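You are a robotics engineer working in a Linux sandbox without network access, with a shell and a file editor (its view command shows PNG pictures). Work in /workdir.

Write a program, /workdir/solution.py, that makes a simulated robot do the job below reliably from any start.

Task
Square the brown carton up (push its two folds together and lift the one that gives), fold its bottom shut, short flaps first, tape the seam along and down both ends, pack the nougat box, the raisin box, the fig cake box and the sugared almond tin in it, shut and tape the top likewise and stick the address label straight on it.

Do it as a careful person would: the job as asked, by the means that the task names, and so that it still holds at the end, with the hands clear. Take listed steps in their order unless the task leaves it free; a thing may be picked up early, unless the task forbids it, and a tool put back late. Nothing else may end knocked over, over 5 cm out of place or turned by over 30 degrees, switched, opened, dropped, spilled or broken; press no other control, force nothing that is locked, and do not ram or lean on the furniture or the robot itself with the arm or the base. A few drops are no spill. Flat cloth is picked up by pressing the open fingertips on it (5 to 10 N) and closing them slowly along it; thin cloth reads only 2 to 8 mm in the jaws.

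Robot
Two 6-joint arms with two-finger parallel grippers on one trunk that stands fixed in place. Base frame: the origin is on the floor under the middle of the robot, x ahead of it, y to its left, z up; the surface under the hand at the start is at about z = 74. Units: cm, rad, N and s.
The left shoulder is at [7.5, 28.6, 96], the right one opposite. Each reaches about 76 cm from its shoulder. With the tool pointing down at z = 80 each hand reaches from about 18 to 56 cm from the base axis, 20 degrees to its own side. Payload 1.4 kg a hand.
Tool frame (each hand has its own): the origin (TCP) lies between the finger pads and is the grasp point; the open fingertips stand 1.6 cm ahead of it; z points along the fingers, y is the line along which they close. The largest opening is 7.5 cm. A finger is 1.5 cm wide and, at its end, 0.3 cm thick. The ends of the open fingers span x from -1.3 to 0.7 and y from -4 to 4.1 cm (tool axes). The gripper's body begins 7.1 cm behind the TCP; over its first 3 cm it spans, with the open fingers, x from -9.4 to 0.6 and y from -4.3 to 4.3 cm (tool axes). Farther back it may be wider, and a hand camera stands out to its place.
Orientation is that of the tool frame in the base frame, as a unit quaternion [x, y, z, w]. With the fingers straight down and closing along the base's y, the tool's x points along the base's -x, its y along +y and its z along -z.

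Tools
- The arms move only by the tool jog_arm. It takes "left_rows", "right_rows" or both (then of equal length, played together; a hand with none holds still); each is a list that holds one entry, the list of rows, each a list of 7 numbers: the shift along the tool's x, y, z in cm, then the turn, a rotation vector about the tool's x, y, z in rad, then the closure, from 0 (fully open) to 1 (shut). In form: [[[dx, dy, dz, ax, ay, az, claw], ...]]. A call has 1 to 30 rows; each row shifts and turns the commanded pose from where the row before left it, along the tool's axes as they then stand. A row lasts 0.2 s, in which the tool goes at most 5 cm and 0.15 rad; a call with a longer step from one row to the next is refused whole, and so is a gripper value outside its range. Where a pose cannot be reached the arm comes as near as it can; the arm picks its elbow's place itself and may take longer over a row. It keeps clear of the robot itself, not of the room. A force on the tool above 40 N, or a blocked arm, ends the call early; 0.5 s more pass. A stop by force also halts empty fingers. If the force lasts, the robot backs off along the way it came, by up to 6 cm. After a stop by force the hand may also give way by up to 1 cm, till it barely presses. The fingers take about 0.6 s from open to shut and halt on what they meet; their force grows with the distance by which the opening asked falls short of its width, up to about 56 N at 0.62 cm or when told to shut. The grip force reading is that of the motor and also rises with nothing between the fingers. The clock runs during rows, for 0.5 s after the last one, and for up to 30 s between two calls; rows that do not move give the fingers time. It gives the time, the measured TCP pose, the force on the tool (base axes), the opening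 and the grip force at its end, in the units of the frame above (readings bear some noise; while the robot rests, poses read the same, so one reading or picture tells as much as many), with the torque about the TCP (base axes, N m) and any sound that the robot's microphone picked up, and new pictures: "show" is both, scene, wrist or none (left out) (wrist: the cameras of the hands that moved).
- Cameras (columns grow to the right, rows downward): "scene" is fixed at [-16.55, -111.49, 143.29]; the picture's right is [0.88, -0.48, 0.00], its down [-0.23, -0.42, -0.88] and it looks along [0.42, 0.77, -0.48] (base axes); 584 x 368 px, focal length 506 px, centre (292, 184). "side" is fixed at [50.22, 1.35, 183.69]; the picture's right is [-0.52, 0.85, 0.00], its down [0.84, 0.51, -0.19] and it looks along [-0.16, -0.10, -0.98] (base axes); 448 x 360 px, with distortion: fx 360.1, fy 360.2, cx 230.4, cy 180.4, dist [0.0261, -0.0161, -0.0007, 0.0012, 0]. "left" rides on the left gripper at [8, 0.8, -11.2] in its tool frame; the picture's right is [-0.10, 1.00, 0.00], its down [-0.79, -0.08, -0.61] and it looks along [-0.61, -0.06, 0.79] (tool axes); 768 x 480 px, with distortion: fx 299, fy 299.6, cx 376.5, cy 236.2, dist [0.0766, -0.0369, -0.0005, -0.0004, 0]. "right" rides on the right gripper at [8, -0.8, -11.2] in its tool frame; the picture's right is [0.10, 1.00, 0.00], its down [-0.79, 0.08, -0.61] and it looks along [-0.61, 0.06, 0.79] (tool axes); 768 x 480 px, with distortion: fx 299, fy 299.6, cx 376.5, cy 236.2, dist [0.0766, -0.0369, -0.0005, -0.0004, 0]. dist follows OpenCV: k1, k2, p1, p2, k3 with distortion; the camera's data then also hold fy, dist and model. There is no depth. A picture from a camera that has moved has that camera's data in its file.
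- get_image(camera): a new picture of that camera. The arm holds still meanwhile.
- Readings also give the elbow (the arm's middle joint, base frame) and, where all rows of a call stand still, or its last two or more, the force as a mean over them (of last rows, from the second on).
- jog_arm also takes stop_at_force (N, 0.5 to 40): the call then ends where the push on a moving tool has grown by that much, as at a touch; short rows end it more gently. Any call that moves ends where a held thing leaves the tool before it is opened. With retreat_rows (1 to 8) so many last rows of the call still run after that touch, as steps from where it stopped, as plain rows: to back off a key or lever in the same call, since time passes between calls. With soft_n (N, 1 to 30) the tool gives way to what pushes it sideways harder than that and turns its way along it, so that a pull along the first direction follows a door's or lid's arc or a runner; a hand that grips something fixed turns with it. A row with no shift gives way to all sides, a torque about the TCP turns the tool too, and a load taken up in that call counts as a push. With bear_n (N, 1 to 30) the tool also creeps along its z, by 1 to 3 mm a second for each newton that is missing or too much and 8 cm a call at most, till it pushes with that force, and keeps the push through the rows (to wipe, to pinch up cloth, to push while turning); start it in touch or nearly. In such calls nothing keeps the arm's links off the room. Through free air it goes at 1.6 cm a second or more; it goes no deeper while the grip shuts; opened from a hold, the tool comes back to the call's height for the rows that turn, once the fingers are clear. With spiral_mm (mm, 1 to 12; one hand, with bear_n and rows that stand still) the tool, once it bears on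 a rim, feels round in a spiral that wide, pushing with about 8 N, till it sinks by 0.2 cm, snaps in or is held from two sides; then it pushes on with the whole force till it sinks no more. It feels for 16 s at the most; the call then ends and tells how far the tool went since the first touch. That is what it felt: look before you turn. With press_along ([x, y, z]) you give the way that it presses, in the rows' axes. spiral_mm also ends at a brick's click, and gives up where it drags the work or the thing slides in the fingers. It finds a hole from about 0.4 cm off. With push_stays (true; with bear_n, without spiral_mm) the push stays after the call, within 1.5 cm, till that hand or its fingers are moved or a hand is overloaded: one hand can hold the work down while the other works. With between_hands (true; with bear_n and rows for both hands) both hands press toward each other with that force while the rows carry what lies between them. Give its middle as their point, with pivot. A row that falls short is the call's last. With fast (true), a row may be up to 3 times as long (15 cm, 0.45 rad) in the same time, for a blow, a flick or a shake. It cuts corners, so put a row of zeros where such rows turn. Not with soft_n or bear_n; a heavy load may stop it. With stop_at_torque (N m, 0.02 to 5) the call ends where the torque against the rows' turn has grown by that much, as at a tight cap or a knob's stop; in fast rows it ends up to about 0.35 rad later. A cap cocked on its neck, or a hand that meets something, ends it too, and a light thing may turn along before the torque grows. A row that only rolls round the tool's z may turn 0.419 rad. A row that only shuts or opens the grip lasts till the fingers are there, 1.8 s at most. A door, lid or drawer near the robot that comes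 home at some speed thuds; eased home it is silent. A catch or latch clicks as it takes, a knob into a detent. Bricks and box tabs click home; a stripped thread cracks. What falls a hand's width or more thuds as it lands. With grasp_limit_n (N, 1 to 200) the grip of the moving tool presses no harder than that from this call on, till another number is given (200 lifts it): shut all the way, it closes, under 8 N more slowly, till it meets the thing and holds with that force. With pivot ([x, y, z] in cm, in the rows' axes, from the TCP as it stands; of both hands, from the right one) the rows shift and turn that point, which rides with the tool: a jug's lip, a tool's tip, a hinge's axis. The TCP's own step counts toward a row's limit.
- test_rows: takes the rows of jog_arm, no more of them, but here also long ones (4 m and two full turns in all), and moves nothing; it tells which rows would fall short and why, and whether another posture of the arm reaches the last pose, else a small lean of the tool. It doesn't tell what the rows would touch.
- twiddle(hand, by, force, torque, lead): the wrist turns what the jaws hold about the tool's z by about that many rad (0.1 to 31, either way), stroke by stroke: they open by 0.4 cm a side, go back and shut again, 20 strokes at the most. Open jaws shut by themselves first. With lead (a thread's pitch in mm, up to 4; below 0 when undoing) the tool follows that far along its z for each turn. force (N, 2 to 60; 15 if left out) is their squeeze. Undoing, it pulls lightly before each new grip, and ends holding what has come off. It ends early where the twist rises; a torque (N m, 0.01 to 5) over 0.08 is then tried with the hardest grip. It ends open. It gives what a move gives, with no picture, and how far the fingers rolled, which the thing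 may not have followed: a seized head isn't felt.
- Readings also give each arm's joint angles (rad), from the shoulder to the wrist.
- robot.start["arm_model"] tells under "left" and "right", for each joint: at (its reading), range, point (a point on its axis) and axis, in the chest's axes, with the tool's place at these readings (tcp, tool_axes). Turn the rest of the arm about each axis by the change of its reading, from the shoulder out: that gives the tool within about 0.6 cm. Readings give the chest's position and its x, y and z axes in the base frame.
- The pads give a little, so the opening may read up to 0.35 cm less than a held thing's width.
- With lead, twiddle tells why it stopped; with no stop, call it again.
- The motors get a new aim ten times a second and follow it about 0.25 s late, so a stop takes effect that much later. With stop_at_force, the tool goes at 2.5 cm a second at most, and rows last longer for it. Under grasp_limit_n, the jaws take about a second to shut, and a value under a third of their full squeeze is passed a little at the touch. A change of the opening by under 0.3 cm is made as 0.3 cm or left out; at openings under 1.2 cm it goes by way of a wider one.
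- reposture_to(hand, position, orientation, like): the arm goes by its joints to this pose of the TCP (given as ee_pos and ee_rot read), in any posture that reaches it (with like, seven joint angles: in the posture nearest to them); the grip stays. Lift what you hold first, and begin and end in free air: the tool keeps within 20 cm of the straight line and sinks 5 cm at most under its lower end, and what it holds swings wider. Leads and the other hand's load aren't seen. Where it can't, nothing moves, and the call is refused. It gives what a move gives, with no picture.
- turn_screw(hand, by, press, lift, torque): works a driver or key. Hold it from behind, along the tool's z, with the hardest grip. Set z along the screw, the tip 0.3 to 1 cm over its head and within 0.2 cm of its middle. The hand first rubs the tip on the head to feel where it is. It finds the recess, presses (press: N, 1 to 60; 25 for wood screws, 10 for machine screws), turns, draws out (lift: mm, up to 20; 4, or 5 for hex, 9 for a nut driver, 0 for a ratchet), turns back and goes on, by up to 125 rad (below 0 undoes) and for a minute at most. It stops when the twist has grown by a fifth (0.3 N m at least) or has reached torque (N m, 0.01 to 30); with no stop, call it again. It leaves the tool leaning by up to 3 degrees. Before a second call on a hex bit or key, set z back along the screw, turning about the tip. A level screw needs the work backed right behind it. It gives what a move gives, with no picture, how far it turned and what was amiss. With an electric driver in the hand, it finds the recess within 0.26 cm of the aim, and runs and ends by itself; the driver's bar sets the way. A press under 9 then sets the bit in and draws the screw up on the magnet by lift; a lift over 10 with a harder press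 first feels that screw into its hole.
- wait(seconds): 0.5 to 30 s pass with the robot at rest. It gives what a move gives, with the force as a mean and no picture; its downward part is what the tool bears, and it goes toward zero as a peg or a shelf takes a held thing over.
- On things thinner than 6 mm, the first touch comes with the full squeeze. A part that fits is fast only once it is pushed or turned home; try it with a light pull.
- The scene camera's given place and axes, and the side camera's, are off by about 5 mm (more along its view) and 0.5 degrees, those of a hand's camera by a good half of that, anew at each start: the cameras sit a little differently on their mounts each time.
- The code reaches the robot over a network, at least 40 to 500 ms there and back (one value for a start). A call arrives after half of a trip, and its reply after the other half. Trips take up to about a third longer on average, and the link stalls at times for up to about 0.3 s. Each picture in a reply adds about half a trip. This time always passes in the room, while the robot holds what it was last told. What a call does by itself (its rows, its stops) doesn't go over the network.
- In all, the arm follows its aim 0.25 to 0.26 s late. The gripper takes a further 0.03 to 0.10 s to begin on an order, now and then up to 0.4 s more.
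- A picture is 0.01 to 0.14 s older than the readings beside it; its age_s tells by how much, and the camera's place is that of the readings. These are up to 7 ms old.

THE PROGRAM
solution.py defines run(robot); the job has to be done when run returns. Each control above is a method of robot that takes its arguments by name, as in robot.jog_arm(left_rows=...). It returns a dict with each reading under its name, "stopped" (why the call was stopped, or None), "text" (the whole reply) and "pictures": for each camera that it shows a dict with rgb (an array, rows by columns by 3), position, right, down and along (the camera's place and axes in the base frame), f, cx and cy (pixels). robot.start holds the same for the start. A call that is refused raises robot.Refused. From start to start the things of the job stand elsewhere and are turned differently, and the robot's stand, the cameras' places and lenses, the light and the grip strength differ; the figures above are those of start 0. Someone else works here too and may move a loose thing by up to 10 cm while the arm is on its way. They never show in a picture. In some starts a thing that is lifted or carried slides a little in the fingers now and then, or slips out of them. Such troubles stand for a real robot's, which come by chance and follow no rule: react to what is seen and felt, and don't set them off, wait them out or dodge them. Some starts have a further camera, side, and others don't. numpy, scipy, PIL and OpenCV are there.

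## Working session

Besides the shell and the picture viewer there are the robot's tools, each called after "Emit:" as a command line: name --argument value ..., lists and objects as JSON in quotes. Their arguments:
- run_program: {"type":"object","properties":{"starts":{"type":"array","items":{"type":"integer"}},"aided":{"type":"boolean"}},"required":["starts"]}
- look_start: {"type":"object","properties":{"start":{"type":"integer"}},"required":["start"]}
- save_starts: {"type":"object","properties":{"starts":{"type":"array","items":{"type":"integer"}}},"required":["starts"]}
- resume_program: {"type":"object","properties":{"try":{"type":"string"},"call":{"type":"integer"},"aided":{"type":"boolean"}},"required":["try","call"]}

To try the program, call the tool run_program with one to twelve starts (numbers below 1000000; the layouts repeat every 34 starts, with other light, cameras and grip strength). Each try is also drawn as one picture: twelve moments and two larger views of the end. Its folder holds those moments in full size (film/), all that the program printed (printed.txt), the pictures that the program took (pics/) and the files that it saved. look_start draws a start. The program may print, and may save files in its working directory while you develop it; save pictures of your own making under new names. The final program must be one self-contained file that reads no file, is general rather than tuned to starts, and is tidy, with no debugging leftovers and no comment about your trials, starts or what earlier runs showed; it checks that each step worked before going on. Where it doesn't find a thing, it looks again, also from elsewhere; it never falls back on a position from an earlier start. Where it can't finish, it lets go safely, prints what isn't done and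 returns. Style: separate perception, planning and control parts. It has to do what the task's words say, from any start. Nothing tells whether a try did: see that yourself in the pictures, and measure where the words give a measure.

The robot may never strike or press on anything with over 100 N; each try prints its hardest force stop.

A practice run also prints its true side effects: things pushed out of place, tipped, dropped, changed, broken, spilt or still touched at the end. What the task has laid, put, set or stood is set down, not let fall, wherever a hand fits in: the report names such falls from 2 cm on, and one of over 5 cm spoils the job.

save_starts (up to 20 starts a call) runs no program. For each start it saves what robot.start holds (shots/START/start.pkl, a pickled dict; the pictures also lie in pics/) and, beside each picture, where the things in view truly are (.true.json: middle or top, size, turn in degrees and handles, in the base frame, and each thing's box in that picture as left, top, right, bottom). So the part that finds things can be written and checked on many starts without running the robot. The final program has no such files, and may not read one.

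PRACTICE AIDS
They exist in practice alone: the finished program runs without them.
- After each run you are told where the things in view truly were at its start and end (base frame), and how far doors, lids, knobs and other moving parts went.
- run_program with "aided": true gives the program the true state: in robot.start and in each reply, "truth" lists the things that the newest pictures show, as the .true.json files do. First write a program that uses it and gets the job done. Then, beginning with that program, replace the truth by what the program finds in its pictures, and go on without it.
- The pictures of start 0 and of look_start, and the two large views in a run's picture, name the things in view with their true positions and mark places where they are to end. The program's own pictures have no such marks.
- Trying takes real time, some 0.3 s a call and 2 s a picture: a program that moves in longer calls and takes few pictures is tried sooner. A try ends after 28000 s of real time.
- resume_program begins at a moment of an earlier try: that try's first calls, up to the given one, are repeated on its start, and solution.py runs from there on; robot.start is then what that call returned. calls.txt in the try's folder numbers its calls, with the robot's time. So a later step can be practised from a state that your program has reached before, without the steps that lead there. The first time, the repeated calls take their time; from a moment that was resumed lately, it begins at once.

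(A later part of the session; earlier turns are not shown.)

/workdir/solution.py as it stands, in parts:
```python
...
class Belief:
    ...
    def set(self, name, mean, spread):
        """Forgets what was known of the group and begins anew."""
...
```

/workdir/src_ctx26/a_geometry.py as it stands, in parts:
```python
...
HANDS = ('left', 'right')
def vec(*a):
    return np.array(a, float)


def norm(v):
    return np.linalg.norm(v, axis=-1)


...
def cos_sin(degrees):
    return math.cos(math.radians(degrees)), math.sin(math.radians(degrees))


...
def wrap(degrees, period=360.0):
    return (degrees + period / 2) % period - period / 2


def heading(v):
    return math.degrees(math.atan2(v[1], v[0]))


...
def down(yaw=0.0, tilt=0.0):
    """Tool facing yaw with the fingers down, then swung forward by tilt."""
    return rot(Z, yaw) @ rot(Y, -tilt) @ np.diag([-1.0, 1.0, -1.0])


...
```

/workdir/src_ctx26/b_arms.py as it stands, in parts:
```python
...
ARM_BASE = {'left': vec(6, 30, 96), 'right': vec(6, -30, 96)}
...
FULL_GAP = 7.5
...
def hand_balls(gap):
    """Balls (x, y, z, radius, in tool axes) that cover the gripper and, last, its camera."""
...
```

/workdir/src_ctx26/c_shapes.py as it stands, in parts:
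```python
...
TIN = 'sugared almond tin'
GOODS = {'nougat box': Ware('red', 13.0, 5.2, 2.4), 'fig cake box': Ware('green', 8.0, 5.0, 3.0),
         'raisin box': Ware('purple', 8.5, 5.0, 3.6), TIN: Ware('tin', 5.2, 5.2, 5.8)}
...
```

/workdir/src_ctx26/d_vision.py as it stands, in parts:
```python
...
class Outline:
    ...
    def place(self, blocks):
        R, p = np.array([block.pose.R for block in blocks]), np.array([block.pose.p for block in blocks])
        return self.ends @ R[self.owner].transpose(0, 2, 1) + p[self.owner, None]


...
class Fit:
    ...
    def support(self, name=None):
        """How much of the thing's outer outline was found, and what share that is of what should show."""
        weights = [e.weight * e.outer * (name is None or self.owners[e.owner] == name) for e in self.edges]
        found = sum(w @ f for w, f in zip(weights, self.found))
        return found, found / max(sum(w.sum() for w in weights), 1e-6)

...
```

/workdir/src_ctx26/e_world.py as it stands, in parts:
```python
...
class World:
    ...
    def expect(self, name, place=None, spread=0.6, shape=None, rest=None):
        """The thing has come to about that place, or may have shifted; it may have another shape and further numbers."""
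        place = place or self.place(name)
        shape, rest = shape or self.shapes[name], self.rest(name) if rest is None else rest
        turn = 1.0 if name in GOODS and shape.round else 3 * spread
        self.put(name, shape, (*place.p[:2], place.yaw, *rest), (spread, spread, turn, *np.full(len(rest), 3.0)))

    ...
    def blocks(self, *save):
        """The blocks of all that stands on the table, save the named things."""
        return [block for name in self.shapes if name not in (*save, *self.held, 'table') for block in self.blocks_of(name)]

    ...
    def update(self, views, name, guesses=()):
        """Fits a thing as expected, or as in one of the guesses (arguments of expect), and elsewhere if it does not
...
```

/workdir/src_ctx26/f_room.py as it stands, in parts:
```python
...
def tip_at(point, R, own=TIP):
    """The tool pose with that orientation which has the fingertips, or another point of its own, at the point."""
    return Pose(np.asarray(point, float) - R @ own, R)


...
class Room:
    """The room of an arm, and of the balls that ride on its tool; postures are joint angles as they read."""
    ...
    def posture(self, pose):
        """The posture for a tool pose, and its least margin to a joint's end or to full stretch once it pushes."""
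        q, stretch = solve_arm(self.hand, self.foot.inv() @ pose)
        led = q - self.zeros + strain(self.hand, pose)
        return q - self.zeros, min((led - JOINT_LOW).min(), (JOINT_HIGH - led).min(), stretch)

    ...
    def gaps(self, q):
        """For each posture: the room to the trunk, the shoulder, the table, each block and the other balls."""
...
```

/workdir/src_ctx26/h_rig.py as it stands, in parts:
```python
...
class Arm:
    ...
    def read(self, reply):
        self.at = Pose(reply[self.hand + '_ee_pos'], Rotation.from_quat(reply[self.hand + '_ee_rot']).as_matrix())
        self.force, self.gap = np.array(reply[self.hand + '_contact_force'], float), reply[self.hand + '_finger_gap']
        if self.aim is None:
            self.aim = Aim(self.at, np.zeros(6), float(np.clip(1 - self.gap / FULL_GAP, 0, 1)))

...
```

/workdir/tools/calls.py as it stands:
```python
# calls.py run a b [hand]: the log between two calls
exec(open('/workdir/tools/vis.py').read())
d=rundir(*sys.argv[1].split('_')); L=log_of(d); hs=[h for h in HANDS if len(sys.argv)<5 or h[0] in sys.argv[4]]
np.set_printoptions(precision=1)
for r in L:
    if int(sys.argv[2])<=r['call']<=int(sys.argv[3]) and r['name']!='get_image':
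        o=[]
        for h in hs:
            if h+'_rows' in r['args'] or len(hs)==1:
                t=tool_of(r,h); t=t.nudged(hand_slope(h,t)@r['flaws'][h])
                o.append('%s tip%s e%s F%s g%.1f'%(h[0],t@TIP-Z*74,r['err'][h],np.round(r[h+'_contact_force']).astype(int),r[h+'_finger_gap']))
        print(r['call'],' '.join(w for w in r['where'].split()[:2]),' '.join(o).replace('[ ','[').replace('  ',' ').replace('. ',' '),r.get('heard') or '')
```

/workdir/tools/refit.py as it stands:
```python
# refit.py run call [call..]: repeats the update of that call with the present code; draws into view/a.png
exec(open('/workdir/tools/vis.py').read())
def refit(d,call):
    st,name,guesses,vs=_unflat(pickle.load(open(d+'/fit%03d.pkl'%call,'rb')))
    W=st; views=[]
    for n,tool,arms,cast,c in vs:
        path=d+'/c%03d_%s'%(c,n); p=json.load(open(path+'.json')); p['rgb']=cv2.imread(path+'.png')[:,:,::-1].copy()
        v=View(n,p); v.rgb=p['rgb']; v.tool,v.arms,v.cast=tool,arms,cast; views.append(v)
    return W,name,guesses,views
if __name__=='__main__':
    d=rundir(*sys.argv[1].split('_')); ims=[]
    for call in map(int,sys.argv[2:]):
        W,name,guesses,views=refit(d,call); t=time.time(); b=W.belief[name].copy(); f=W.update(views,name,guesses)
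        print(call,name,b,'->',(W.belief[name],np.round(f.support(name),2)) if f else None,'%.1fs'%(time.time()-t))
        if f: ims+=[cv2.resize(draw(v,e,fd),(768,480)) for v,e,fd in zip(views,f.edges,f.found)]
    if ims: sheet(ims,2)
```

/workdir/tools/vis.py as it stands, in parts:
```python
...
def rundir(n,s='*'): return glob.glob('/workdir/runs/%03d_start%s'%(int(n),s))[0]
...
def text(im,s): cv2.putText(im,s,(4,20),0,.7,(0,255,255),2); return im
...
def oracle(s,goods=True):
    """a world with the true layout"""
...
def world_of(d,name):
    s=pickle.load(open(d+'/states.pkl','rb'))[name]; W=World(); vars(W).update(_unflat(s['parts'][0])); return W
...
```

```bash
cd /workdir; sed -n 114,375p src/j_skills.py
```

```text
class Erecting(Skill):
    """From the flat carton to one that stands with its bottom up, and from there, once that is taped, to one with its top up."""
    ATTEMPTS, hover = 8, 0.52

    def slide(self):
        rig, world = self.rig, self.world
        for _ in range(7):
            if suits(world, self.schedule.square, (1.8, 0.06)):
                return
            stroke = Sliding(self.schedule.square.place, start=world.place('carton')).stroke(world)
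            check(stroke, 'the flat carton cannot be slid')
            self.approach(stroke, lambda: stroke.pressing(0, 4), 1)
            hands, end = list(stroke.points), stroke.shares[-1]
            rig.reach(**stroke.pressing(0, 2))
            rig.move(**stroke.pressing(0, 0.7, stroke.PRESS), speed=3)
            self.foresee(stroke.pose(end), 1.5)
            rig.move(**{hand: [stroke.pressing(share, 0.7, stroke.PRESS)[hand] for share in stroke.shares] for hand in hands}, speed=6)
            rig.track(**stroke.pressing(end, 0.7, stroke.PRESS), tries=2)
            rig.lift(5, *hands)
            check(self.eyes.see('carton', *hands), 'the flat carton is not to be seen')

    def square(self):
        plan = self.fitted(self.schedule.square)
        if plan.opened <= plan.AJAR:
            if plan.opened < 7:
                self.world.expect('carton', rest=())
                self.slide()
            plan = self.fitted(plan)
            self.crack(plan)
        if abs(plan.opened - 90) > 8:
            self.raise_wall(plan)
        check(abs(self.world.rest('carton')[0]) < 12, 'the carton does not stay square')

    def pin_rim(self, plan):
        """Runs the left finger against the upper flap's edge and presses on the rim before it; gives that pose.
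        Its height, against that at which it presses on the table, tells what it has met."""
        rig, ahead = self.rig, plan.fold.R[:, 0]

        def press(pose):
            rig.move(left=[pose, Push(pose, ahead - Z * 6.5, plan.RIM_TIP)], speed=2, rest=2)
            return (rig.at('left') @ plan.RIM_TIP)[2]

        table = press(plan.rim(-9.6, -0.1))
        rig.move(left=[plan.rim(-9.6, 0), plan.rim(-9.3, 1.3)])
        rig.skim('left', ahead, (1.9, 2.8), self.hover)
        pinned = rig.goal('left').shifted(ahead * 0.6 - Z * 0.65)
        height = press(pinned) - table
        self.hover = np.clip(self.hover + 0.1 * (height <= 0.1) - 0.1 * (height >= 0.5), 0.3, 0.8)
        check(0.1 < height < 0.5, 'the finger has missed the rim')
        return pinned.shifted(Z * 0.4)

    def crack(self, plan):
        """Pins the lower side by the rim of a flap, feels for the right fold, pushes it in and raises it part way."""
        rig, ahead = self.rig, lambda distance: plan.fold.R[:, 0] * distance
        self.approach(plan, lambda: dict(left=plan.rim(-9.6, 2.5), right=plan.crack(0, 0, (-17.2, 2.5))), 0)
        rig.move(left=plan.rim(-9.6, 1.0), right=plan.crack(0, 0, (-16.7, 1.3)))
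        pinned = self.pin_rim(plan)
        met = rig.skim('right', plan.fold.R[:, 1], (0.5, 3.6), 0.3)
        check(met, 'the fold was not felt')
        flat, force = (plan.fold.inv() @ met @ plan.LOWER_TIP)[1:] - (0, 0.1), 1.15 + 0.08 * self.attempt
        rig.move(right=plan.crack(0, force, flat), speed=2.5)
        rig.move(right=[plan.crack(angle, force, flat) for angle in (5, 15, 25, 35, 45, 56)], speed=4, rest=10)
        rig.move(right=[plan.crack(44, 0, flat), plan.crack(30, 0, flat - (0.5, 0)), plan.crack(25, 0, flat - (3, 0))], speed=6)
        rig.move(left=[pinned.shifted(Z * 0.6), pinned.shifted(ahead(-2.8) + Z), pinned.shifted(ahead(-5.5) + Z * 2)], speed=6)
        self.foresee(rest=[70])
        self.world.belief.loosen('carton', (0, 0, 0, 8))

    def raise_wall(self, plan):
        """Pins the lower side, and bends the walls well past square till they stay square."""
        rig, world = self.rig, self.world
        self.approach(plan, lambda: dict(left=plan.pin(-9, 1.8), right=plan.under(plan.opened)), 1)
        check(plan.opened > plan.AJAR, 'the flat carton has not opened')
        pinned, first = plan.pin(-5.7, 0.6), min(plan.opened, 87) - 9
        rig.reach(left=plan.pin(-6.1, 1.5), speed=4)
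        rig.move(left=[pinned, Push(pinned, Z * -9, plan.LEFT_TIP)], speed=3, rest=2)
        rig.move(right=[plan.lift(angle) for angle in (first, 13, 25, 45, 65, 87) if angle >= first], speed=7)
        self.guesses = [(plan.place, 1.0, lying_carton, [shear]) for shear in (80, 60, 40, 20, 5)]
        for attempt in range(4):
            rig.move(right=[plan.lift(angle) for angle in np.linspace(87, 138, 4)], rest=10)
            rig.move(right=[plan.lift(angle, 0) for angle in (125, 105, 87, 68)], rest=2)
            if attempt:
                check(self.eyes.see('carton', *HANDS, guesses=self.guesses), 'the carton is not to be seen')
                if not 6 < world.rest('carton')[0] < 25:
                    break
        rig.move(left=[pinned.shifted(Z * 0.6), pinned.ahead(-3).shifted(Z * 0.6), pinned.ahead(-7).shifted(Z)], speed=5)

    def upend(self):
        self.roll_up(self.schedule.upend, BOTTOM_UP)

    def right(self):
        self.roll_up(self.schedule.right, TOP_UP)

    def roll_up(self, plan, hinge):
        """Rolls the lying carton onto its far end by its side flaps, taking a new grip half way."""
        rig, world = self.rig, self.world
        if len(world.rest('carton')) == 5:
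            return
        if self.fitted(plan).lack > max(plan.lack + 1, 4.5):
            self.draw(best_of(world, self.fitted(plan).bringings(world.place('carton'), plan.start)), 0.5)
        plan = self.fitted(plan)
        self.approach(plan, lambda: plan.rolled(0, False, 0, 3.6), 0.55)
        rig.reach(**plan.rolled(0, False), speed=5)
        self.pinch(10, *HANDS)
        self.foresee(plan.end @ Pose(X * -4) @ plan.mouth.inv() @ world.place('carton'))
        self.foresee(plan.place, 1.2, shape=partial(standing_carton, hinge), rest=np.zeros(5))
        rig.both([plan.rolled(turn, False, 0.8) for turn in range(10, 50, 10)] + [plan.rolled(50, False, 0.3)])
        for hand in HANDS:
            rig.move(**{hand: 0.6}, rest=2)
            rig.reach(**{hand: plan.rolled(50, True, 0.3)[hand]}, speed=8)
            self.pinch(10, hand)
        rig.both([plan.rolled(turn, True, 1.0) for turn in range(60, 91, 10)] + [plan.rolled(90, True)], rest=2)
        rig.move(0.6, 0.6, rest=3)
        rig.both([plan.rolled(90, True, 0, 5)], speed=6)
        check(self.eyes.see('carton', *HANDS), 'the carton does not stand')

    def topple(self):
        """Lifts the upturned carton by its near end, so that it swings round, and lays it on its far wall."""
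        rig, world, force = self.rig, self.world, 6.0
        if world.shapes['carton'] is toppled_carton:
            return
        plan = self.fitted(self.schedule.topple)
        self.approach(plan, lambda: plan.taking(0.8, 0, 5), 0)
        rig.reach(**plan.taking(1.0))
        rig.move(**plan.taking(), speed=4)
        rig.move(**plan.taking(0, force), speed=3)
        self.foresee(plan.place, 1.5, shape=toppled_carton, rest=())
        rig.both([plan.lifting(share, force) for share in np.linspace(0.1, 1, 10)], speed=6, rest=6)
        rig.both([plan.lowering(share, 0, force) for share in np.linspace(0, 1, 6)], speed=3)
        rig.move(**plan.lowering(1, 0.6), speed=3)
        rig.both([plan.lowering(1, 1.2, 0, 2), plan.lowering(1, 1, 0, 6)])
        check(self.eyes.see('carton', *HANDS), 'the carton does not lie on its end wall')


class Closing(Skill):
    """Shuts the upper flaps, short ones first."""

    def crease(self, hinge, flap):
        """Bends a short flap in a pinch, so that its crease is no longer stiff."""
        rig = self.rig
        self.bring(self.schedule.tuck[hinge], hinge)
        plan = self.fitted(self.schedule.tuck[hinge])
        self.approach(plan, lambda: dict(left=plan.short_pinch(flap, 0, 5.8)), 0.4)
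        if self.flaps[flap] > 18:
            return
        rig.reach(left=plan.short_pinch(flap, 0), speed=8)
        self.pinch(45, 'left')
        self.foresee(flaps={flap: 28})
        rig.move(left=[plan.short_pinch(flap, angle) for angle in (13, 25, 40, 52)], rest=12)
        rig.move(left=plan.short_pinch(flap, 28))
        rig.move(left=0.6, rest=2)
        rig.move(left=[plan.short_pinch(flap, 28, 3), plan.short_pinch(flap, 20, 7)])

    def fold(self, plan, pair, force, angles, rests, place):
        """Pushes two facing flaps in at once, which spring back to about the rests (flap: angle); held between the hands
        at the third angle, the carton is drawn to the place."""
        rig = self.rig
        self.approach(plan, lambda: pair(22, 0, 4.5, 1), 0.3)
        rig.move(**pair(22), speed=4)
        self.foresee(place, flaps=rests)
        for i, angle in enumerate(angles):
            plan.place = place if i > 2 else plan.place
            error = rig.track(**pair(angle, force), within=0.7)
            check(error < 2.5 and all(norm(arm.force) < 21 for arm in rig.arms.values()), 'the flaps do not give')
        rig.wait(2.5)
        rig.relax(*HANDS)
        rest = min(rests.values())
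        rig.both([pair(rest + 20), pair(rest, 0, 0, 1.5), pair(rest - 25, 0, 1, 2.2), pair(15, 0, 3.5, 2)])
        seen = self.eyes.see('carton', *HANDS)
        check(seen and all(self.flaps[flap] > 0.7 * rest for flap in rests), 'the flaps have not stayed down')

    def restore(self, hinge, *stations):
        """After trouble, draws the carton back to the station that it is turned most like, while a flap stands up to draw it by."""
        if self.attempt and min(self.flaps) < 30:
            self.bring(min((plans[hinge] for plans in stations), key=lambda plan: plan.place.gap(self.world.place('carton'))[1]), hinge)

    def fold_shorts(self, hinge):
        self.restore(hinge, self.schedule.tuck)
        plan = self.fitted(self.schedule.tuck[hinge])
        self.fold(plan, plan.shorts, 3.4, (38, 55, 75, 98, 122 if hinge == BOTTOM_UP else 110), {0: 70, 2: 70}, plan.place)

    def take_long(self, plan, flap, place):
        """Pinches a long flap's end, and by it carries the carton to the place."""
        rig = self.rig
        taking = lambda up=0.0: plan.long_pinch(flap, max(self.flaps[flap] - 3, 0), 6 * (flap == 3), up)
        self.approach(plan, lambda: dict(right=taking(4.5).ahead(-3.6) if abs(plan.place.yaw) < 35 else taking().ahead(-6.5)), 0.45)
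        rig.reach(right=taking(), speed=8)
        rig.move(right=(plan.long_pinch(flap, 3, 2), 1), rest=5, grasp_limit_n=45)
        check(0.1 < rig.gap('right') < 1.0, 'a long flap is not between the fingers')
        self.foresee(flaps={flap: 3})
        self.carry(Bringing(place, start=plan.place, hand='right', grip=plan.place.inv() @ plan.long_pinch(flap, 3)))
        plan.follow(self.world)

    def carry(self, course):
        """Draws the carton along in legs; after each, the hand leads by as much as the carton is seen to lag."""
        rig, world, grip = self.rig, self.world, course.grip
        if (course.start.gap(course.place) < vec(0.7, 0.025)).all():
            return
        tune(world, [course])
        far = (course.start.gap(course.place) > vec(6, 0.3)).any()
        for shares in [np.linspace(0, 0.6, 5), (0.75, 0.9, 1), (1,), (1,)] if far else [(0, 0.5, 1), (1,)]:
            self.foresee(course.pose(shares[-1]), 1.2)
            rig.reach(right=[course.pose(share).shifted(Z * 0.35) @ grip for share in shares], speed=8)
            check(norm(rig.arms['right'].force) < 18, 'something holds the carton back')
            if self.eyes.see('carton', 'right'):
                grip = world.place('carton').inv() @ rig.goal('right').shifted(Z * -0.35)
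            check((grip.gap(course.grip) < vec(3.5, 0.2)).all(), 'the carton does not follow the hand')
            if (world.place('carton').gap(course.place) < vec(0.7, 0.025)).all():
                break

    def bend_long(self, plan, flap, *angles):
        self.foresee(flaps={flap: 37, 0: 86, 2: 86})
        for angle in angles:
            self.rig.track(right=Push(plan.long_pinch(flap, angle, 2), -Z), tries=1)
            check(norm(self.rig.arms['right'].force) < 20, 'a long flap does not give')

    def leave_long(self, plan, flap):
        rig = self.rig
        rig.wait(3)
        rig.move(right=plan.long_pinch(flap, 42), speed=6)
        rig.move(right=0.65, rest=2)
        rig.move(right=plan.leaving(flap))
        check(self.eyes.see('carton', 'right') and self.flaps[flap] > plan.BENT, 'a long flap has not stayed in')

    def tuck(self, hinge):
        """Bends the near long flap in while the left fingers hold both short flaps down."""
        rig, plan = self.rig, copy.copy(self.schedule.tuck[hinge])
        if self.flaps[1] > plan.BENT:
            return
        self.restore(hinge, self.schedule.tuck)
        plan.follow(self.world)
        self.take_long(plan, 1, self.schedule.tuck[hinge].place)
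        rig.travel('left', plan.hold(2.5, 14, 5, 15), 1)
        if self.eyes.see('carton', *HANDS):
            plan.follow(self.world)
        rig.reach(left=[plan.hold(2.5, 5, 5, 8), plan.hold(3, -6, 4.5)], speed=8)
        rig.move(left=Push(plan.hold(3.2, -6, -1.2), Z * -2.5), speed=5)
        check(norm(rig.arms['left'].error) < 2.2, 'the short flaps do not go down')
        self.bend_long(plan, 1, 20, 38)
        rig.move(left=[plan.hold(3.2, -6, 2), plan.hold(3, 5, 3, 8), plan.hold(3, 16, 4, 15)])
        self.bend_long(plan, 1, 54, 70)
        self.leave_long(plan, 1)

    def turn_and_bend(self, hinge):
        """Swings the carton lengthwise to its place by its far long flap, and bends that in."""
        plan = copy.copy(self.schedule.seal[hinge])
        near = (self.world.place('carton').gap(plan.place) < vec(2.6, 0.2)).all()
        if self.flaps[3] > plan.BENT and near and (self.attempt != 1 or suits(self.world, plan)):
            return
        self.restore(hinge, self.schedule.tuck, self.schedule.seal)
        plan.follow(self.world)
        self.take_long(plan, 3, self.schedule.seal[hinge].place)
        self.bend_long(plan, 3, 25, 50, 70)
        self.leave_long(plan, 3)

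    def fold_longs(self, hinge):
        self.turn_and_bend(hinge)
        station = self.schedule.seal[hinge]
        plan = self.fitted(station)
        self.fold(plan, plan.longs, 6.5, (45, 62, 74, 75, 84), {1: 51, 3: 51}, station.place)
        check(self.attempt > 1 or suits(self.world, station), 'the carton has left its place')
```

View /workdir/view/b.png

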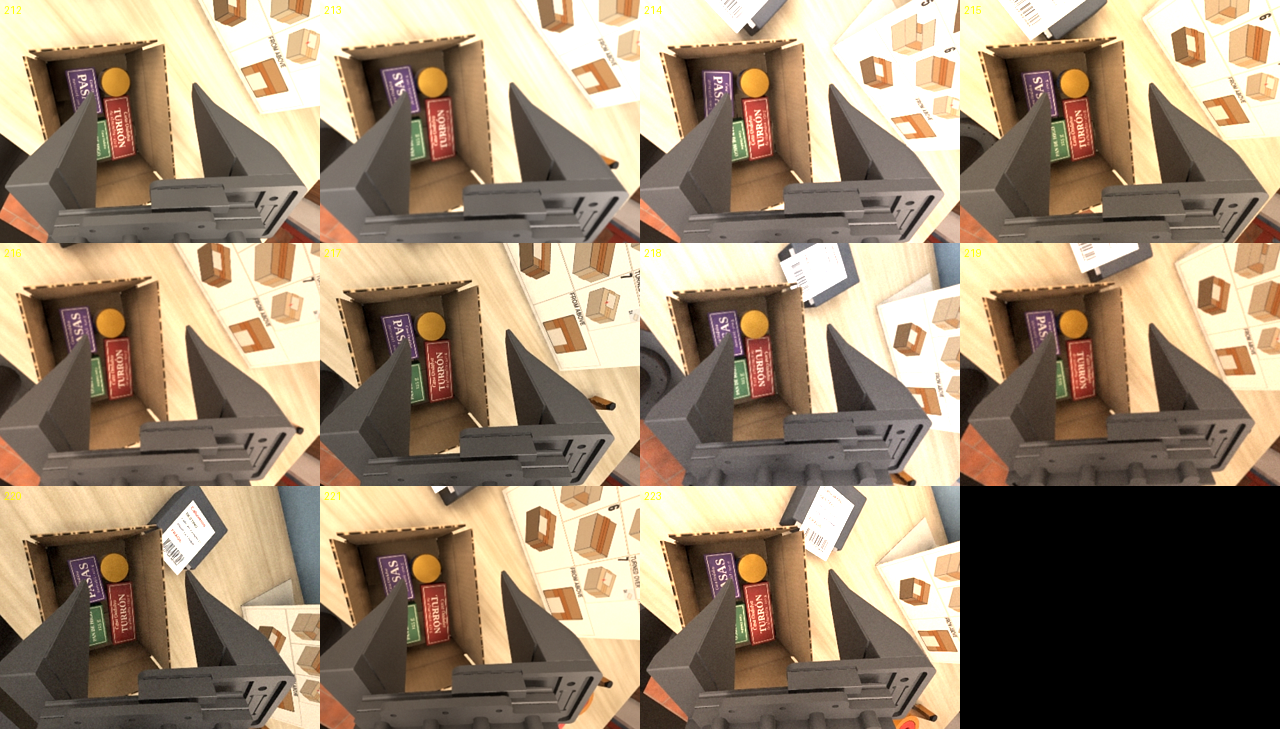

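```bash
cd /workdir; python3 tools/calls.py 125_219 140 156 lr 2>&1 | cut -c1-200; echo; python3 tools/calls.py 125_219 310 319 lr 2>&1 | cut -c1-200
```

```text
140 crack:2394 square:2365 r tip[37.5 -35.6  2.2] e[-0.1 0.1 -0.1] F[1 -1 0] g7.5 
141 crack:2394 square:2365 r tip[37.6 -35.4  2.2] e[-0.1 0.1 -0.1] F[1 -1 1] g7.5 
142 crack:2394 square:2365 r tip[37.5 -35.1  2.1] e[0 0.1 0.1] F[1 -1 0] g7.5 
143 crack:2394 square:2365 r tip[37.6 -34.9  2 ] e[0 0.3 0.1] F[1 0 -2] g7.5 
144 crack:2394 square:2365 r tip[37.6 -34.9  2.1] e[0.1 0.5 0 ] F[2 -1 -1] g7.5 
145 crack:2394 square:2365 r tip[37.6 -34.9  2 ] e[0.2 0.7 0.1] F[0 -3 0] g7.5 
146 crack:2397 square:2365 r tip[37.6 -34.8  2.2] e[-0 -0 -0.2] F[-2 -2 -1] g7.5 
147 crack:2398 square:2365 r tip[38.5 -30.8 12.6] e[0 -0.9 -0.3] F[0 0 -1] g7.5 
148 crack:2398 square:2365 r tip[39.5 -28.3 15.5] e[-0.1 -0.5 -0.4] F[1 0 -1] g7.5 
149 crack:2399 square:2365 r tip[37.1 -36.5  8.9] e[-0.1 -0.1 -0 ] F[-1 0 1] g7.5 
150 crack:2400 square:2365 l tip[41.5 -3.3 5.4] e[0 -0.1 0.1] F[0 0 0] g7.5 
151 approach:2303 raise_wall:2407 r tip[35.9 -39.6  1.6] e[0.2 -0.1 0.1] F[0 0 0] g0.0 
152 approach:2303 raise_wall:2407 l tip[36.6 -10.2  7 ] e[0.1 0.1 -0 ] F[0 1 0] g1.3 
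153 approach:2303 raise_wall:2407 l tip[38.4 -13.9  1.6] e[0.1 -0.2 -0 ] F[-1 1 0] g0.0 

310 crack:2398 square:2365 r tip[40.1 -31.8 12.1] e[-0.2 0.1 0.2] F[0 -2 -1] g7.5 
311 crack:2398 square:2365 r tip[40.9 -28.9 14.9] e[-0.1 0.2 0.1] F[1 -2 -2] g7.5 
312 crack:2399 square:2365 r tip[38.2 -36.3  8.9] e[-0 -0.1 -0.1] F[-1 1 -1] g7.5 
313 crack:2400 square:2365 l tip[43.8 -3.6 5.4] e[0.2 -0.1 0 ] F[0 0 0] g7.5 
314 approach:2303 raise_wall:2407 r tip[36.7 -39.6  1.7] e[0.2 -0.2 -0 ] F[1 0 1] g0.0 
315 approach:2303 raise_wall:2407 l tip[38.2 -9.5 5.3] e[0.1 -0.1 0.1] F[-1 2 0] g1.5 
316 approach:2303 raise_wall:2407 l tip[40.3 -14.1  1.6] e[0.1 -0.1 0 ] F[-1 2 0] g0.0 
```

```bash
cd /workdir; (python3 tools/dry.py "[18,14]" > /tmp/d1.txt 2>&1 &); sed -n 1,15p src/b_arms.py; sed -n 68,95p src/b_arms.py; sed -n 52,78p src/c_shapes.py; cat > /tmp/q7.py <<'E'
exec(open('/workdir/tools/vis.py').read())
np.set_printoptions(precision=2,suppress=True,linewidth=200)
for W,tag in ((oracle(7),'true'),(world_of(rundir(124,211),'17'),'believed')):
    p=W.place(TIN).p; print(tag,p,W.belief['left'],W.belief['right'])
    for hand in HANDS:
        room=Room(W,hand,hand_balls(FULL_GAP),W.blocks(TIN,'carton')); yaw=heading(p-ARM_BASE[hand])
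        for tilt in (55,60,65,70,75,80):
            out=[]
            for z in (3.4,4.6):
                for past in (0,1):
                    pose=tip_at(p+Z*z+past*vec(*cos_sin(yaw),0),down(yaw,tilt)); q,m=room.posture(pose); out.append('%5.2f/%4.1f'%(m,room.gaps(q[None])[0,2:].min()))
            print(' ',hand,tilt,*out)
E
python3 /tmp/q7.py
```

```text
# ======================================================================================================================
# The arms' build
# ======================================================================================================================
ARM_BASE = {'left': vec(6, 30, 96), 'right': vec(6, -30, 96)}
UPPER_ARM, FOREARM, FOREARM_BEND = 26.4, math.hypot(24.5, 6.0), math.atan2(6.0, 24.5)
JOINT_LOW = vec(-2.58, -1.53, 0.04, -1.53, -1.53, -2.05)
JOINT_HIGH = vec(2.58, 2.05, 3.05, 1.53, 1.53, 2.05)
JOINT_STIFFNESS = vec(80, 80, 80, 10, 10, 10) * 100
WRIST = vec(-4.4, 0, -16.63)
TIP = vec(-0.25, 0, 1.6)
FULL_GAP = 7.5




def hand_balls(gap):
    """Balls (x, y, z, radius, in tool axes) that cover the gripper and, last, its camera."""
    finger = [(-0.25, 0.15, 1.1, 0.6), (-0.4, 0.3, -0.3, 0.9), (-2, 0.3, -0.6, 0.7), (-0.6, 0.6, -2.6, 1.1),
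              (-3.6, 0.6, -2.6, 1.0), (-0.7, 1.0, -5.2, 1.3), (-3.5, 1.0, -5.2, 1.3), (-6, 0.9, -4.7, 1.2), (-8.4, 1.0, -6, 1.2)]
    body = [(x, y, -8.3, 1.7) for x in (-0.9, -4.4, -7.9) for y in (-2.9, 0, 2.9)]
    rest = [(-4.4, 0, -12, 3.1), (0.5, 0, -12.3, 1.2), (4.2, 0, -12.3, 1.2), (8.4, 0, -12, 2.1)]
    fingers = [(x, side * (y + gap / 2), z, r) for x, y, z, r in finger for side in (1, -1)]
    return np.array([(-4.4, 0, -10, 3.0)] + fingers + body + rest, float)


def arm_balls(hand, q, own):
    """Centres (n, m, 3) and radii (m) of balls that cover what rides on the tool and the arm, for n postures."""
    q = np.atleast_2d(q)
    R = turns(2, q[:, 0])
    out = R[:, :, 0]
    way = lambda a: out * np.sin(a)[:, None] + Z * np.cos(a)[:, None]
    elbow = ARM_BASE[hand] + 2 * out + UPPER_ARM * way(q[:, 1])
    joint4 = elbow + FOREARM * way(q[:, 1] + q[:, 2] - FOREARM_BEND)
    R = R @ turns(1, q[:, 1:4].sum(1) - math.pi)
    wrist = joint4 - 7.4 * R[:, :, 2]
    links = [wrist, wrist + 5.6 * R[:, :, 0], joint4, 0.7 * joint4 + 0.3 * elbow, 0.4 * joint4 + 0.6 * elbow, elbow]
    R = R @ turns(0, q[:, 4]) @ turns(2, q[:, 5]) * (-1, 1, -1)
    tool = wrist[:, None] + (own[:, :3] - WRIST) @ R.transpose(0, 2, 1)
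    return np.concatenate([tool, np.stack(links, 1)], 1), np.r_[own[:, 3], 4.2, 4.2, 5.2, 3.6, 3.8, 5.0]


class Ware:
    """The shape of one of the goods as it lies: its size along x, across and upward."""

    def __init__(self, paint, *size):
        self.paint, self.size = paint, size
        self.round = paint == 'tin' and size[0] == size[1]
        self.rolls = paint == 'tin' and not self.round
        self.yaws = [0] if self.round else list(range(-90, 90, 12))

    def __call__(self, foot):
        middle = foot @ Pose(Z * self.size[2] / 2, rot(Y, 90 * self.rolls))
        return [Block(middle, self.size[::-1 if self.rolls else 1], self.paint, DRUM if self.paint == 'tin' else BOX)]

    def likeness(self, foot):
        """What shows of it from above."""
        return [Block(foot @ Pose(Z * self.size[2] / 2), self.size, *(('gold', DRUM) if self.round else (self.paint, BOX)))]

    def tipped(self):
        length, width, height = self.size
        return Ware(self.paint, *((height, width, length) if self.paint == 'tin' else (length, height, width)))


TIN = 'sugared almond tin'
GOODS = {'nougat box': Ware('red', 13.0, 5.2, 2.4), 'fig cake box': Ware('green', 8.0, 5.0, 3.0),
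         'raisin box': Ware('purple', 8.5, 5.0, 3.6), TIN: Ware('tin', 5.2, 5.2, 5.8)}


true [77.9  5.6 74. ] [0. 0. 0. 0. 0. 0. 0. 0. 0. 0. 0.] [0. 0. 0. 0. 0. 0. 0. 0. 0. 0. 0.]
  left 55 -0.37/-6.5 -0.47/-6.4 -0.37/-5.3 -0.47/-5.3
  left 60 -0.22/-7.8 -0.32/-7.8 -0.22/-6.7 -0.32/-6.6
  left 65 -0.10/-9.2 -0.20/-9.1 -0.09/-8.0 -0.19/-8.0
  left 70  0.00/-10.7 -0.10/-10.6  0.01/-9.5 -0.09/-9.4
  left 75  0.08/-12.0 -0.02/-12.0  0.09/-10.8 -0.01/-10.8
  left 80  0.12/-13.4  0.02/-13.4  0.14/-12.2  0.04/-12.2
  right 55 -0.80/-6.4 -0.90/-6.4 -0.80/-5.4 -0.90/-5.4
  right 60 -0.65/-7.6 -0.75/-7.6 -0.65/-6.6 -0.75/-6.6
  right 65 -0.53/-8.9 -0.63/-8.9 -0.52/-7.8 -0.62/-7.8
  right 70 -0.43/-10.2 -0.53/-10.1 -0.41/-9.1 -0.51/-9.0
  right 75 -0.35/-11.5 -0.45/-11.4 -0.33/-10.4 -0.43/-10.3
  right 80 -0.30/-12.8 -0.40/-12.6 -0.28/-11.7 -0.38/-11.5
believed [78.49  5.15 74.  ] [-0.01  0.01 -0.01 -0.05  0.02  0.01  0.   -0.01 -1.15 -0.12 -0.15] [ 0.   -0.    0.   -0.02 -0.02  0.05  0.   -0.   -0.39  0.26 -0.06]
  left 55 -0.54/ 1.2 -0.64/ 1.2 -0.54/ 1.2 -0.64/ 1.2
  left 60 -0.40/ 0.8 -0.50/ 0.8 -0.39/ 1.6 -0.49/ 1.6
  left 65 -0.27/-0.6 -0.37/-0.5 -0.26/ 0.5 -0.36/ 0.6
  left 70 -0.17/-2.0 -0.27/-1.9 -0.16/-0.8 -0.26/-0.8
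  left 75 -0.10/-3.4 -0.19/-3.2 -0.08/-2.2 -0.18/-2.1
  left 80 -0.05/-4.8 -0.15/-4.6 -0.03/-3.6 -0.13/-3.4
  right 55 -0.86/-1.2 -0.96/-1.2 -0.86/-1.2 -0.96/-1.2
  right 60 -0.71/-1.1 -0.81/-1.1 -0.71/-1.1 -0.81/-1.1
  right 65 -0.58/-0.4 -0.68/-0.4 -0.58/-0.4 -0.68/-0.4
  right 70 -0.48/-1.7 -0.58/-1.6 -0.47/-0.6 -0.57/-0.5
  right 75 -0.41/-3.0 -0.51/-2.8 -0.39/-1.9 -0.49/-1.7
  right 80 -0.36/-4.2 -0.46/-4.0 -0.34/-3.1 -0.44/-3.0
```

```bash
cd /workdir; sleep 45; cat /tmp/d1.txt | cut -c1-220; sed -n 1,150p solution.py
```

```text
18 sim 1228 calls 507 pics 232 cpu 61 fig(42,34) rai(42,22) nou(54,30) sug(65,37) slidelr1.0 draw2/8!0 bring nou(52,31) sug(50,30) | 
"""Squares a flat carton up, folds and tapes its bottom, packs four goods in it, shuts and tapes it and labels it."""
import contextlib
import copy
import itertools
import math
from functools import partial

import cv2
import numpy as np
from scipy import ndimage, optimize, spatial
from scipy.spatial.transform import Rotation

# ======================================================================================================================
# Geometry (cm; degrees, save for joint angles and rotation vectors)
# ======================================================================================================================
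X, Y, Z = np.eye(3)
TABLE = 74.0
HANDS = ('left', 'right')


def vec(*a):
    return np.array(a, float)


def norm(v):
    return np.linalg.norm(v, axis=-1)


def unit(v):
    v = np.asarray(v, float)
    return v / np.maximum(norm(v), 1e-9)[..., None]


def cos_sin(degrees):
    return math.cos(math.radians(degrees)), math.sin(math.radians(degrees))


def from_rotvec(v):
    return cv2.Rodrigues(np.array(v, float))[0]


def rotvec(R):
    return Rotation.from_matrix(R).as_rotvec()


def rot(axis, degrees):
    return from_rotvec(axis * math.radians(degrees))


def wrap(degrees, period=360.0):
    return (degrees + period / 2) % period - period / 2


def heading(v):
    return math.degrees(math.atan2(v[1], v[0]))


def ramp(v, low, high):
    return np.clip((v - low) / (high - low), 0, 1)


def aim(z, x_hint):
    """Orientation with the given z axis and its x axis as near to the hint as can be."""
    z = unit(z)
    x = unit(x_hint - z * (x_hint @ z))
    return np.column_stack([x, np.cross(z, x), z])


def down(yaw=0.0, tilt=0.0):
    """Tool facing yaw with the fingers down, then swung forward by tilt."""
    return rot(Z, yaw) @ rot(Y, -tilt) @ np.diag([-1.0, 1.0, -1.0])


class Pose:
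    """A rigid transform."""

    def __init__(self, p=(0, 0, 0), R=None):
        self.p = np.array(p, float)
        self.R = np.eye(3) if R is None else R

    def __matmul__(self, other):
        if isinstance(other, Pose):
            return Pose(self.R @ other.p + self.p, self.R @ other.R)
        return np.asarray(other, float) @ self.R.T + self.p

    @property
    def yaw(self):
        return heading(self.R[:, 0])

    def inv(self):
        return Pose(-self.R.T @ self.p, self.R.T)

    def shifted(self, d):
        return Pose(self.p + d, self.R)

    def ahead(self, distance):
        return self.shifted(self.R[:, 2] * distance)

    def spun(self, degrees):
        """Turned about its own z axis."""
        return Pose(self.p, self.R @ rot(Z, degrees))

    def nudged(self, v):
        """Shifted by v[:3] and turned about its origin by the rotation vector v[3:], both in the outer axes."""
        return Pose(self.p + v[:3], from_rotvec(v[3:]) @ self.R)

    def toward(self, other, t):
        return Pose(self.p + (other.p - self.p) * t, self.R @ from_rotvec(rotvec(self.R.T @ other.R) * t))

    def gap(self, other):
        """Distance (cm) and angle (rad) to another pose."""
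        return norm(other.p - self.p), norm(rotvec(self.R.T @ other.R))


def on_table(x, y, yaw=0.0):
    return Pose((x, y, TABLE), rot(Z, yaw))


def unit_prism(sides):
    """Face normals and offsets of a box or drum that spans -1 to 1, and its edges: their ends and their two faces."""
    turn = np.arange(sides) * 2 * math.pi / sides
    reach = math.sqrt(2) if sides == 4 else 1.0
    corners = reach * np.c_[np.cos(turn - math.pi / sides), np.sin(turn - math.pi / sides), 0 * turn]
    normals = np.r_[np.c_[np.cos(turn), np.sin(turn), 0 * turn], [Z, -Z]]
    ends, faces = [], []
    for i, (a, b) in enumerate(zip(corners, np.roll(corners, -1, 0))):
        ends += [(a + Z, b + Z), (a - Z, b - Z), (b - Z, b + Z)]
        faces += [(i, sides), (i, sides + 1), (i, (i + 1) % sides)]
    return normals, np.r_[np.full(sides, reach * math.cos(math.pi / sides)), 1, 1], np.array(ends), np.array(faces)


BOX, DRUM = unit_prism(4), unit_prism(16)


class Block:
    """A box or an upright drum, with the name of its colour if it is to be looked for."""

    def __init__(self, pose, size, paint=None, form=BOX):
        self.pose, self.half, self.paint, self.form = pose, np.array(size, float) / 2, paint, form

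    def moved(self, by):
        return Block(by @ self.pose, 2 * self.half, self.paint, self.form)

    def local(self, points):
        return (points - self.pose.p) @ self.pose.R

    def distance(self, points):
        d = abs(self.local(points)) - self.half
        return norm(np.maximum(d, 0)) + np.minimum(d.max(-1), 0)
```

```bash
cd /workdir; grep -n "#" solution.py | grep -v "^[0-9]*:# ====" | cut -c1-170; python3 -m pyflakes solution.py 2>&1 | head; awk '{ if (length($0)>145) print FILENAME": "FNR": "length($0) }' solution.py; grep -n "print(\|open(\|pickle\|truth" solution.py; python3 - <<'E'
import ast,re
src=open('/workdir/solution.py').read(); t=ast.parse(src)
names=[n.name for n in ast.walk(t) if isinstance(n,(ast.FunctionDef,ast.ClassDef))]
for n in ast.walk(t):
    if isinstance(n,ast.Assign):
        for tg in n.targets:
            for x in ast.walk(tg):
                if isinstance(x,ast.Name) and x.id.isupper(): names.append(x.id)
print([n for n in set(names) if len(re.findall(r'\b'+n+r'\b',src))<2 and not n.startswith('__')])
E
```

```text
14:# Geometry (cm; degrees, save for joint angles and rotation vectors)
162:# The arms' build
267:# The things' shapes
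370:# Perception: pictures, and shapes fitted to their edges
624:# Perception: where the things are, and how far the hands and cameras are from their readings
920:# For each thing: its shape, the likeness that is searched for, the yaws to try, and turns that leave the likeness alike.
932:# Planning: room to move
1077:# Planning: the stances of each step, and where on the table they have room
1278:    # The wall's angle; then the pushes toward the hinge and across the wall, the radius, the fingers' lean and their x.
1695:    # Ways for the jaws to stand off true, so that they right the thing as they shut: what it costs, skew, lean and shift.
1746:    # For each, in packing order: its x, y and lean as it is let go, and the grip's place along it and tilt.
1882:# Control: the arms and the cameras
2230:# Control: the steps of the job
2905:# The job
python3.13: No module named pyflakes
solution.py: 1038: 149
solution.py: 1270: 147
solution.py: 1378: 147
solution.py: 1554: 152
solution.py: 1558: 149
1082:def footprint(place, length=LENGTH + 2 * BOARD, width=WIDTH + 2 * BOARD):
1116:        return [footprint(self.place)]
1228:        return [footprint(self.pose(share), *self.SIZE) for share in self.shares if 0 < share < 1]
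1328:        return [footprint(self.place @ Pose((0.2, 3.9, 0)), 23, 42.8), footprint(self.fold @ Pose((-9, 12, 0)), 3, 8)]
1379:            swept.append(footprint(self.under(turn) @ Pose(X * (edge + (beyond - before) / 2)), before + beyond, 2 * self.HALF + BOARD))
1380:        return [footprint(self.place), *swept]
1566:        return [footprint(self.place), footprint(self.pushed.place @ Pose(X * 1.5))]
1626:        return [footprint(self.place @ Pose(X * -2), 22)]
2656:        return name not in self.world.held and footprint(self.world.place('carton')).distance(self.world.place(name).p + Z) <= 0
2960:            print(f'Stopped: {trouble}. Not done: ' + '; '.join(words for words, _ in steps[done:-1]) + '.')
2962:    print('Done.')
[]
```

```bash
cd /workdir; cat /tmp/d1.txt | cut -c1-220; python3 - <<'E'
from PIL import Image, ImageDraw
import glob,re
ims=[]
fs=sorted(glob.glob('runs/125_start217/c*_left.png'))
for f in fs:
    c=int(re.findall(r'c(\d+)_left',f)[0])
    if 565<=c<=700 and len(ims)<12:
        im=Image.open(f).convert('RGB').resize((400,250)); ImageDraw.Draw(im).text((4,4),str(c),fill=(255,0,0)); ims.append(im)
S=Image.new('RGB',(400*3,250*4))
for i,im in enumerate(ims): S.paste(im,(400*(i%3),250*(i//3)))
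S.save('view/b.png')
E
python3 tools/calls.py 125_217 607 613 l | cut -c1-150
```

```text
18 sim 1228 calls 507 pics 232 cpu 61 fig(42,34) rai(42,22) nou(54,30) sug(65,37) slidelr1.0 draw2/8!0 bring nou(52,31) sug(50,30) | 
607 approach:2311 take:2605 l tip[39.5 29.7 8 ] e[0.1 0.2 0.3] F[1 -1 1] g7.5 
608 approach:2311 take:2605 l tip[39.5 29.8 8 ] e[0.2 0 0.3] F[-1 0 -1] g7.5 
609 approach:2311 take:2605 l tip[39.8 29.8 8.3] e[-0.2 0.1 0 ] F[-2 0 1] g7.5 
610 take:2606 take_goods:2643 l tip[39 30.1 4.5] e[-0.2 0.2 -0.4] F[-1 0 0] g7.5 
611 take:2606 take_goods:2643 l tip[38.6 30.3 4.1] e[0.1 -0  0.1] F[-2 0 1] g7.5 
612 take:2606 take_goods:2643 l tip[38.6 30.4 4 ] e[0.2 -0.1 0.1] F[-2 0 0] g7.5 
613 take:2607 take_goods:2643 l tip[38.6 30.5 3.3] e[-0 -0.1 -1.8] F[0 -1 9] g7.5 
```

View /workdir/view/b.png

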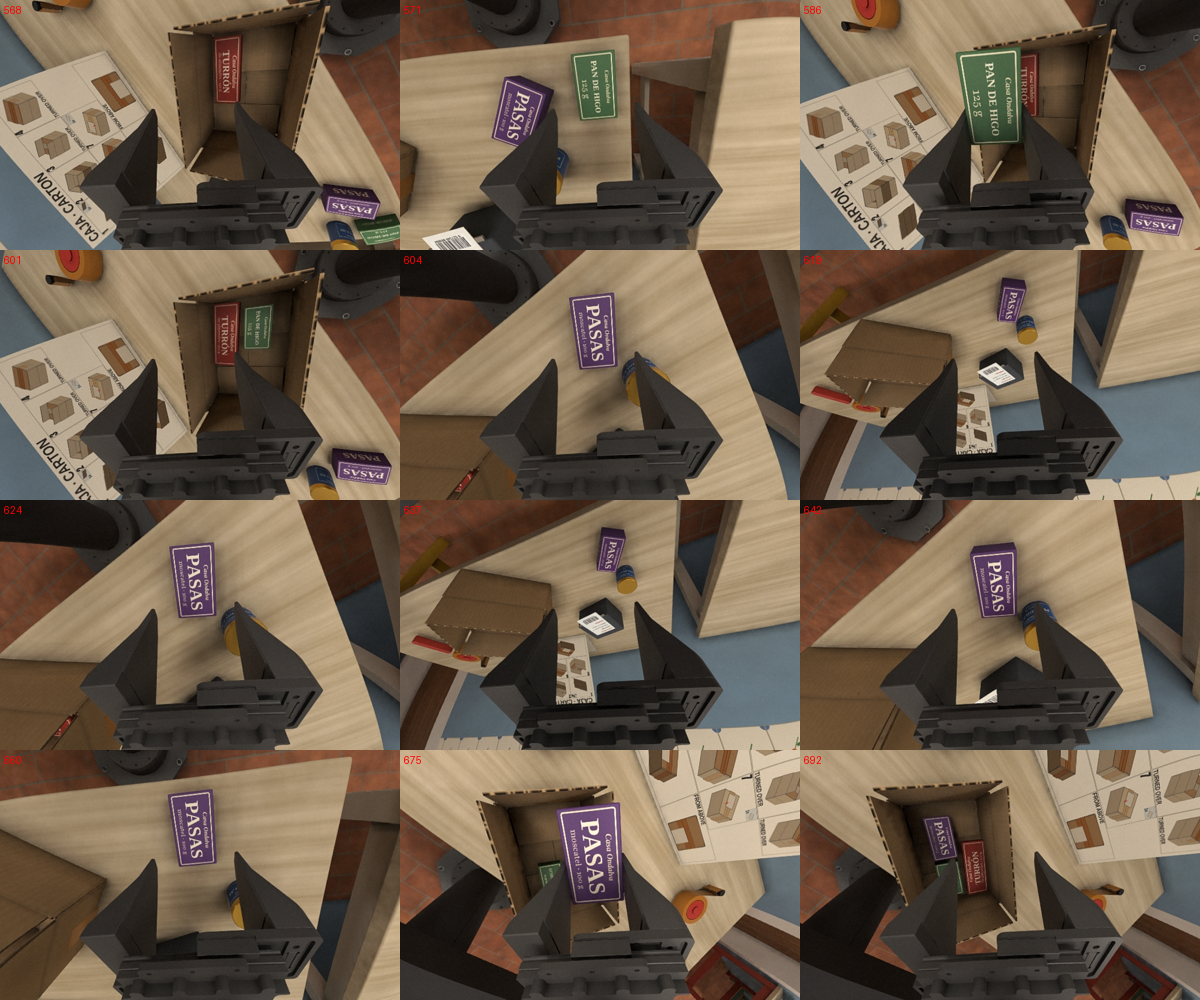

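```bash
cd /workdir; cat /tmp/d1.txt | cut -c1-220 | tail -1; cat > /tmp/nb.py <<'E'
__name__='x'
exec(open('/workdir/tools/refit.py').read())
import re
np.set_printoptions(precision=1,suppress=True)
n=m=0
for a in sys.argv[1:]:
    d=rundir(*a.split('_')); T=open(d+'/trace.txt').read()
    sees=[(int(c),name,[float(x) for x in v.split()[:2]]) for c,name,v in re.findall(r'#(\d+) see (nougat box|fig cake box|raisin box|sugared almond tin) lss \[.*?\] -> \[(.*?)\]',T)]
    for c,name,_ in sees:
        W,name,guesses,views=refit(d,c)
        if not W.update(views,name,guesses): continue
        for o in [o for o in GOODS if o in W.shapes and o!=name and o not in W.held and norm(W.place(o).p-W.place(name).p)<24]:
            b=W.place(o); sh=W.shapes[o]; t=time.time(); W.expect(o); f=W.update(views,o); n+=1; m+=bool(f)
            nxt=next((v for c2,n2,v in sees if c2>c and n2==o),None)
            if f and (norm(W.place(o).p-b.p)>1.2 or W.shapes[o] is not sh or abs(wrap(W.place(o).yaw-b.yaw,180))>10) or nxt and norm(W.place(o).p[:2]-nxt)>1.2:
                print(a,c,name[:3],'->',o[:3],b.p[:2],round(b.yaw),'now',W.place(o).p[:2],round(W.place(o).yaw),'tipped'*(W.shapes[o] is not sh),f and np.round(f.support(o),2),'next',nxt,flush=True)
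print(n,m)
E
(timeout 500 python3 /tmp/nb.py 125_212 125_213 125_214 125_215 125_216 125_217 > /tmp/n1.txt 2>&1 &); timeout 500 python3 /tmp/nb.py 125_218 125_219 125_220 125_221 125_223 > /tmp/n2.txt 2>&1; sleep 5; cat /tmp/n1.txt /tmp/n2.txt | cut -c1-170
```

```text
14 sim 1220 calls 506 pics 229 cpu 59 fig(42,35) rai(42,23) nou(54,31) sug(65,37) slidelr1.0 draw2/8!0 bring nou(52,31) sug(42,30) | 
125_214 26 nou -> rai [34.8 18.2] -40 now [32.4 23.9] -40  [18.1  0.8] next [32.6, 24.3]
125_214 497 nou -> rai [35.  18.2] -40 now [32.5 24.5] -42  [44.1  0.9] next [32.6, 24.3]
125_214 528 fig -> rai [35.  18.2] -40 now [32.4 24.6] -42  [24.4  0.8] next [32.6, 24.3]
125_215 26 fig -> nou [54.3 30.7] -61 now [ 46.1 -51.4] 6 tipped [17.1  0.5] next [54.2, 30.9]
125_216 39 fig -> nou [41.4 23.2] -71 now [ 52.5 -53.6] -15  [11.1  0.5] next [40.9, 23.3]
125_216 636 rai -> sug [45. 41.] 0 now [44.5 41. ] 75 tipped [6.2 0.7] next [44.1, 41.0]
125_217 45 sug -> nou [48.3 15.4] -95 now [ 50.8 -51.9] 12 tipped [18.1  0.5] next [47.9, 15.7]
125_217 541 nou -> sug [44. 41.] 0 now [43.5 41.2] 0  [13.8  0.5] next [46.5, 32.2]
125_217 573 fig -> sug [44. 41.] 0 now [46.6 32.4] 0  [6.3 0.6] next [46.5, 32.2]
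125_217 606 rai -> sug [44. 41.] 0 now [46.7 32.8] 0  [7.5 0.7] next [46.5, 32.2]
125_217 626 rai -> sug [44. 41.] 0 now [46.8 32.6] 0  [7.3 0.7] next [46.5, 32.2]
125_217 644 rai -> sug [44. 41.] 0 now [47.  32.6] 0  [9.1 0.8] next [46.5, 32.2]
125_217 662 rai -> sug [44. 41.] 0 now [47.1 33.1] 7 tipped [6.2 0.7] next [46.5, 32.2]
56 50
125_218 703 fig -> sug [39. 36.] 0 now [38.1 35.5] -20 tipped [8.1 0.6] next [38.4, 35.6]
125_219 26 fig -> sug [41.5 -2.4] 0 now [41.5 -2.4] 0  [24.4  0.6] next [37.0, 1.8]
125_219 48 sug -> nou [50.9 16.4] -77 now [50.6 15.6] -75 tipped [8.5 0.6] next [50.2, 16.2]
125_220 574 fig -> sug [54. 24.] 0 now [54. 24.] 0  None next [52.8, 24.3]
125_220 621 rai -> sug [54. 24.] 0 now [52.8 24.1] 0  [7.9 0.8] next [52.8, 24.3]
125_223 64 rai -> fig [31. 31.] 0 now [30.9 31.2] 0  [13.9  0.8] next [33.6, 24.9]
125_223 545 nou -> fig [31. 31.] 0 now [31.  30.9] 0  [17.5  0.9] next [33.6, 24.9]
125_223 563 nou -> fig [31. 31.] 0 now [30.8 31. ] 0  [24.3  0.9] next [33.6, 24.9]
79 66
```

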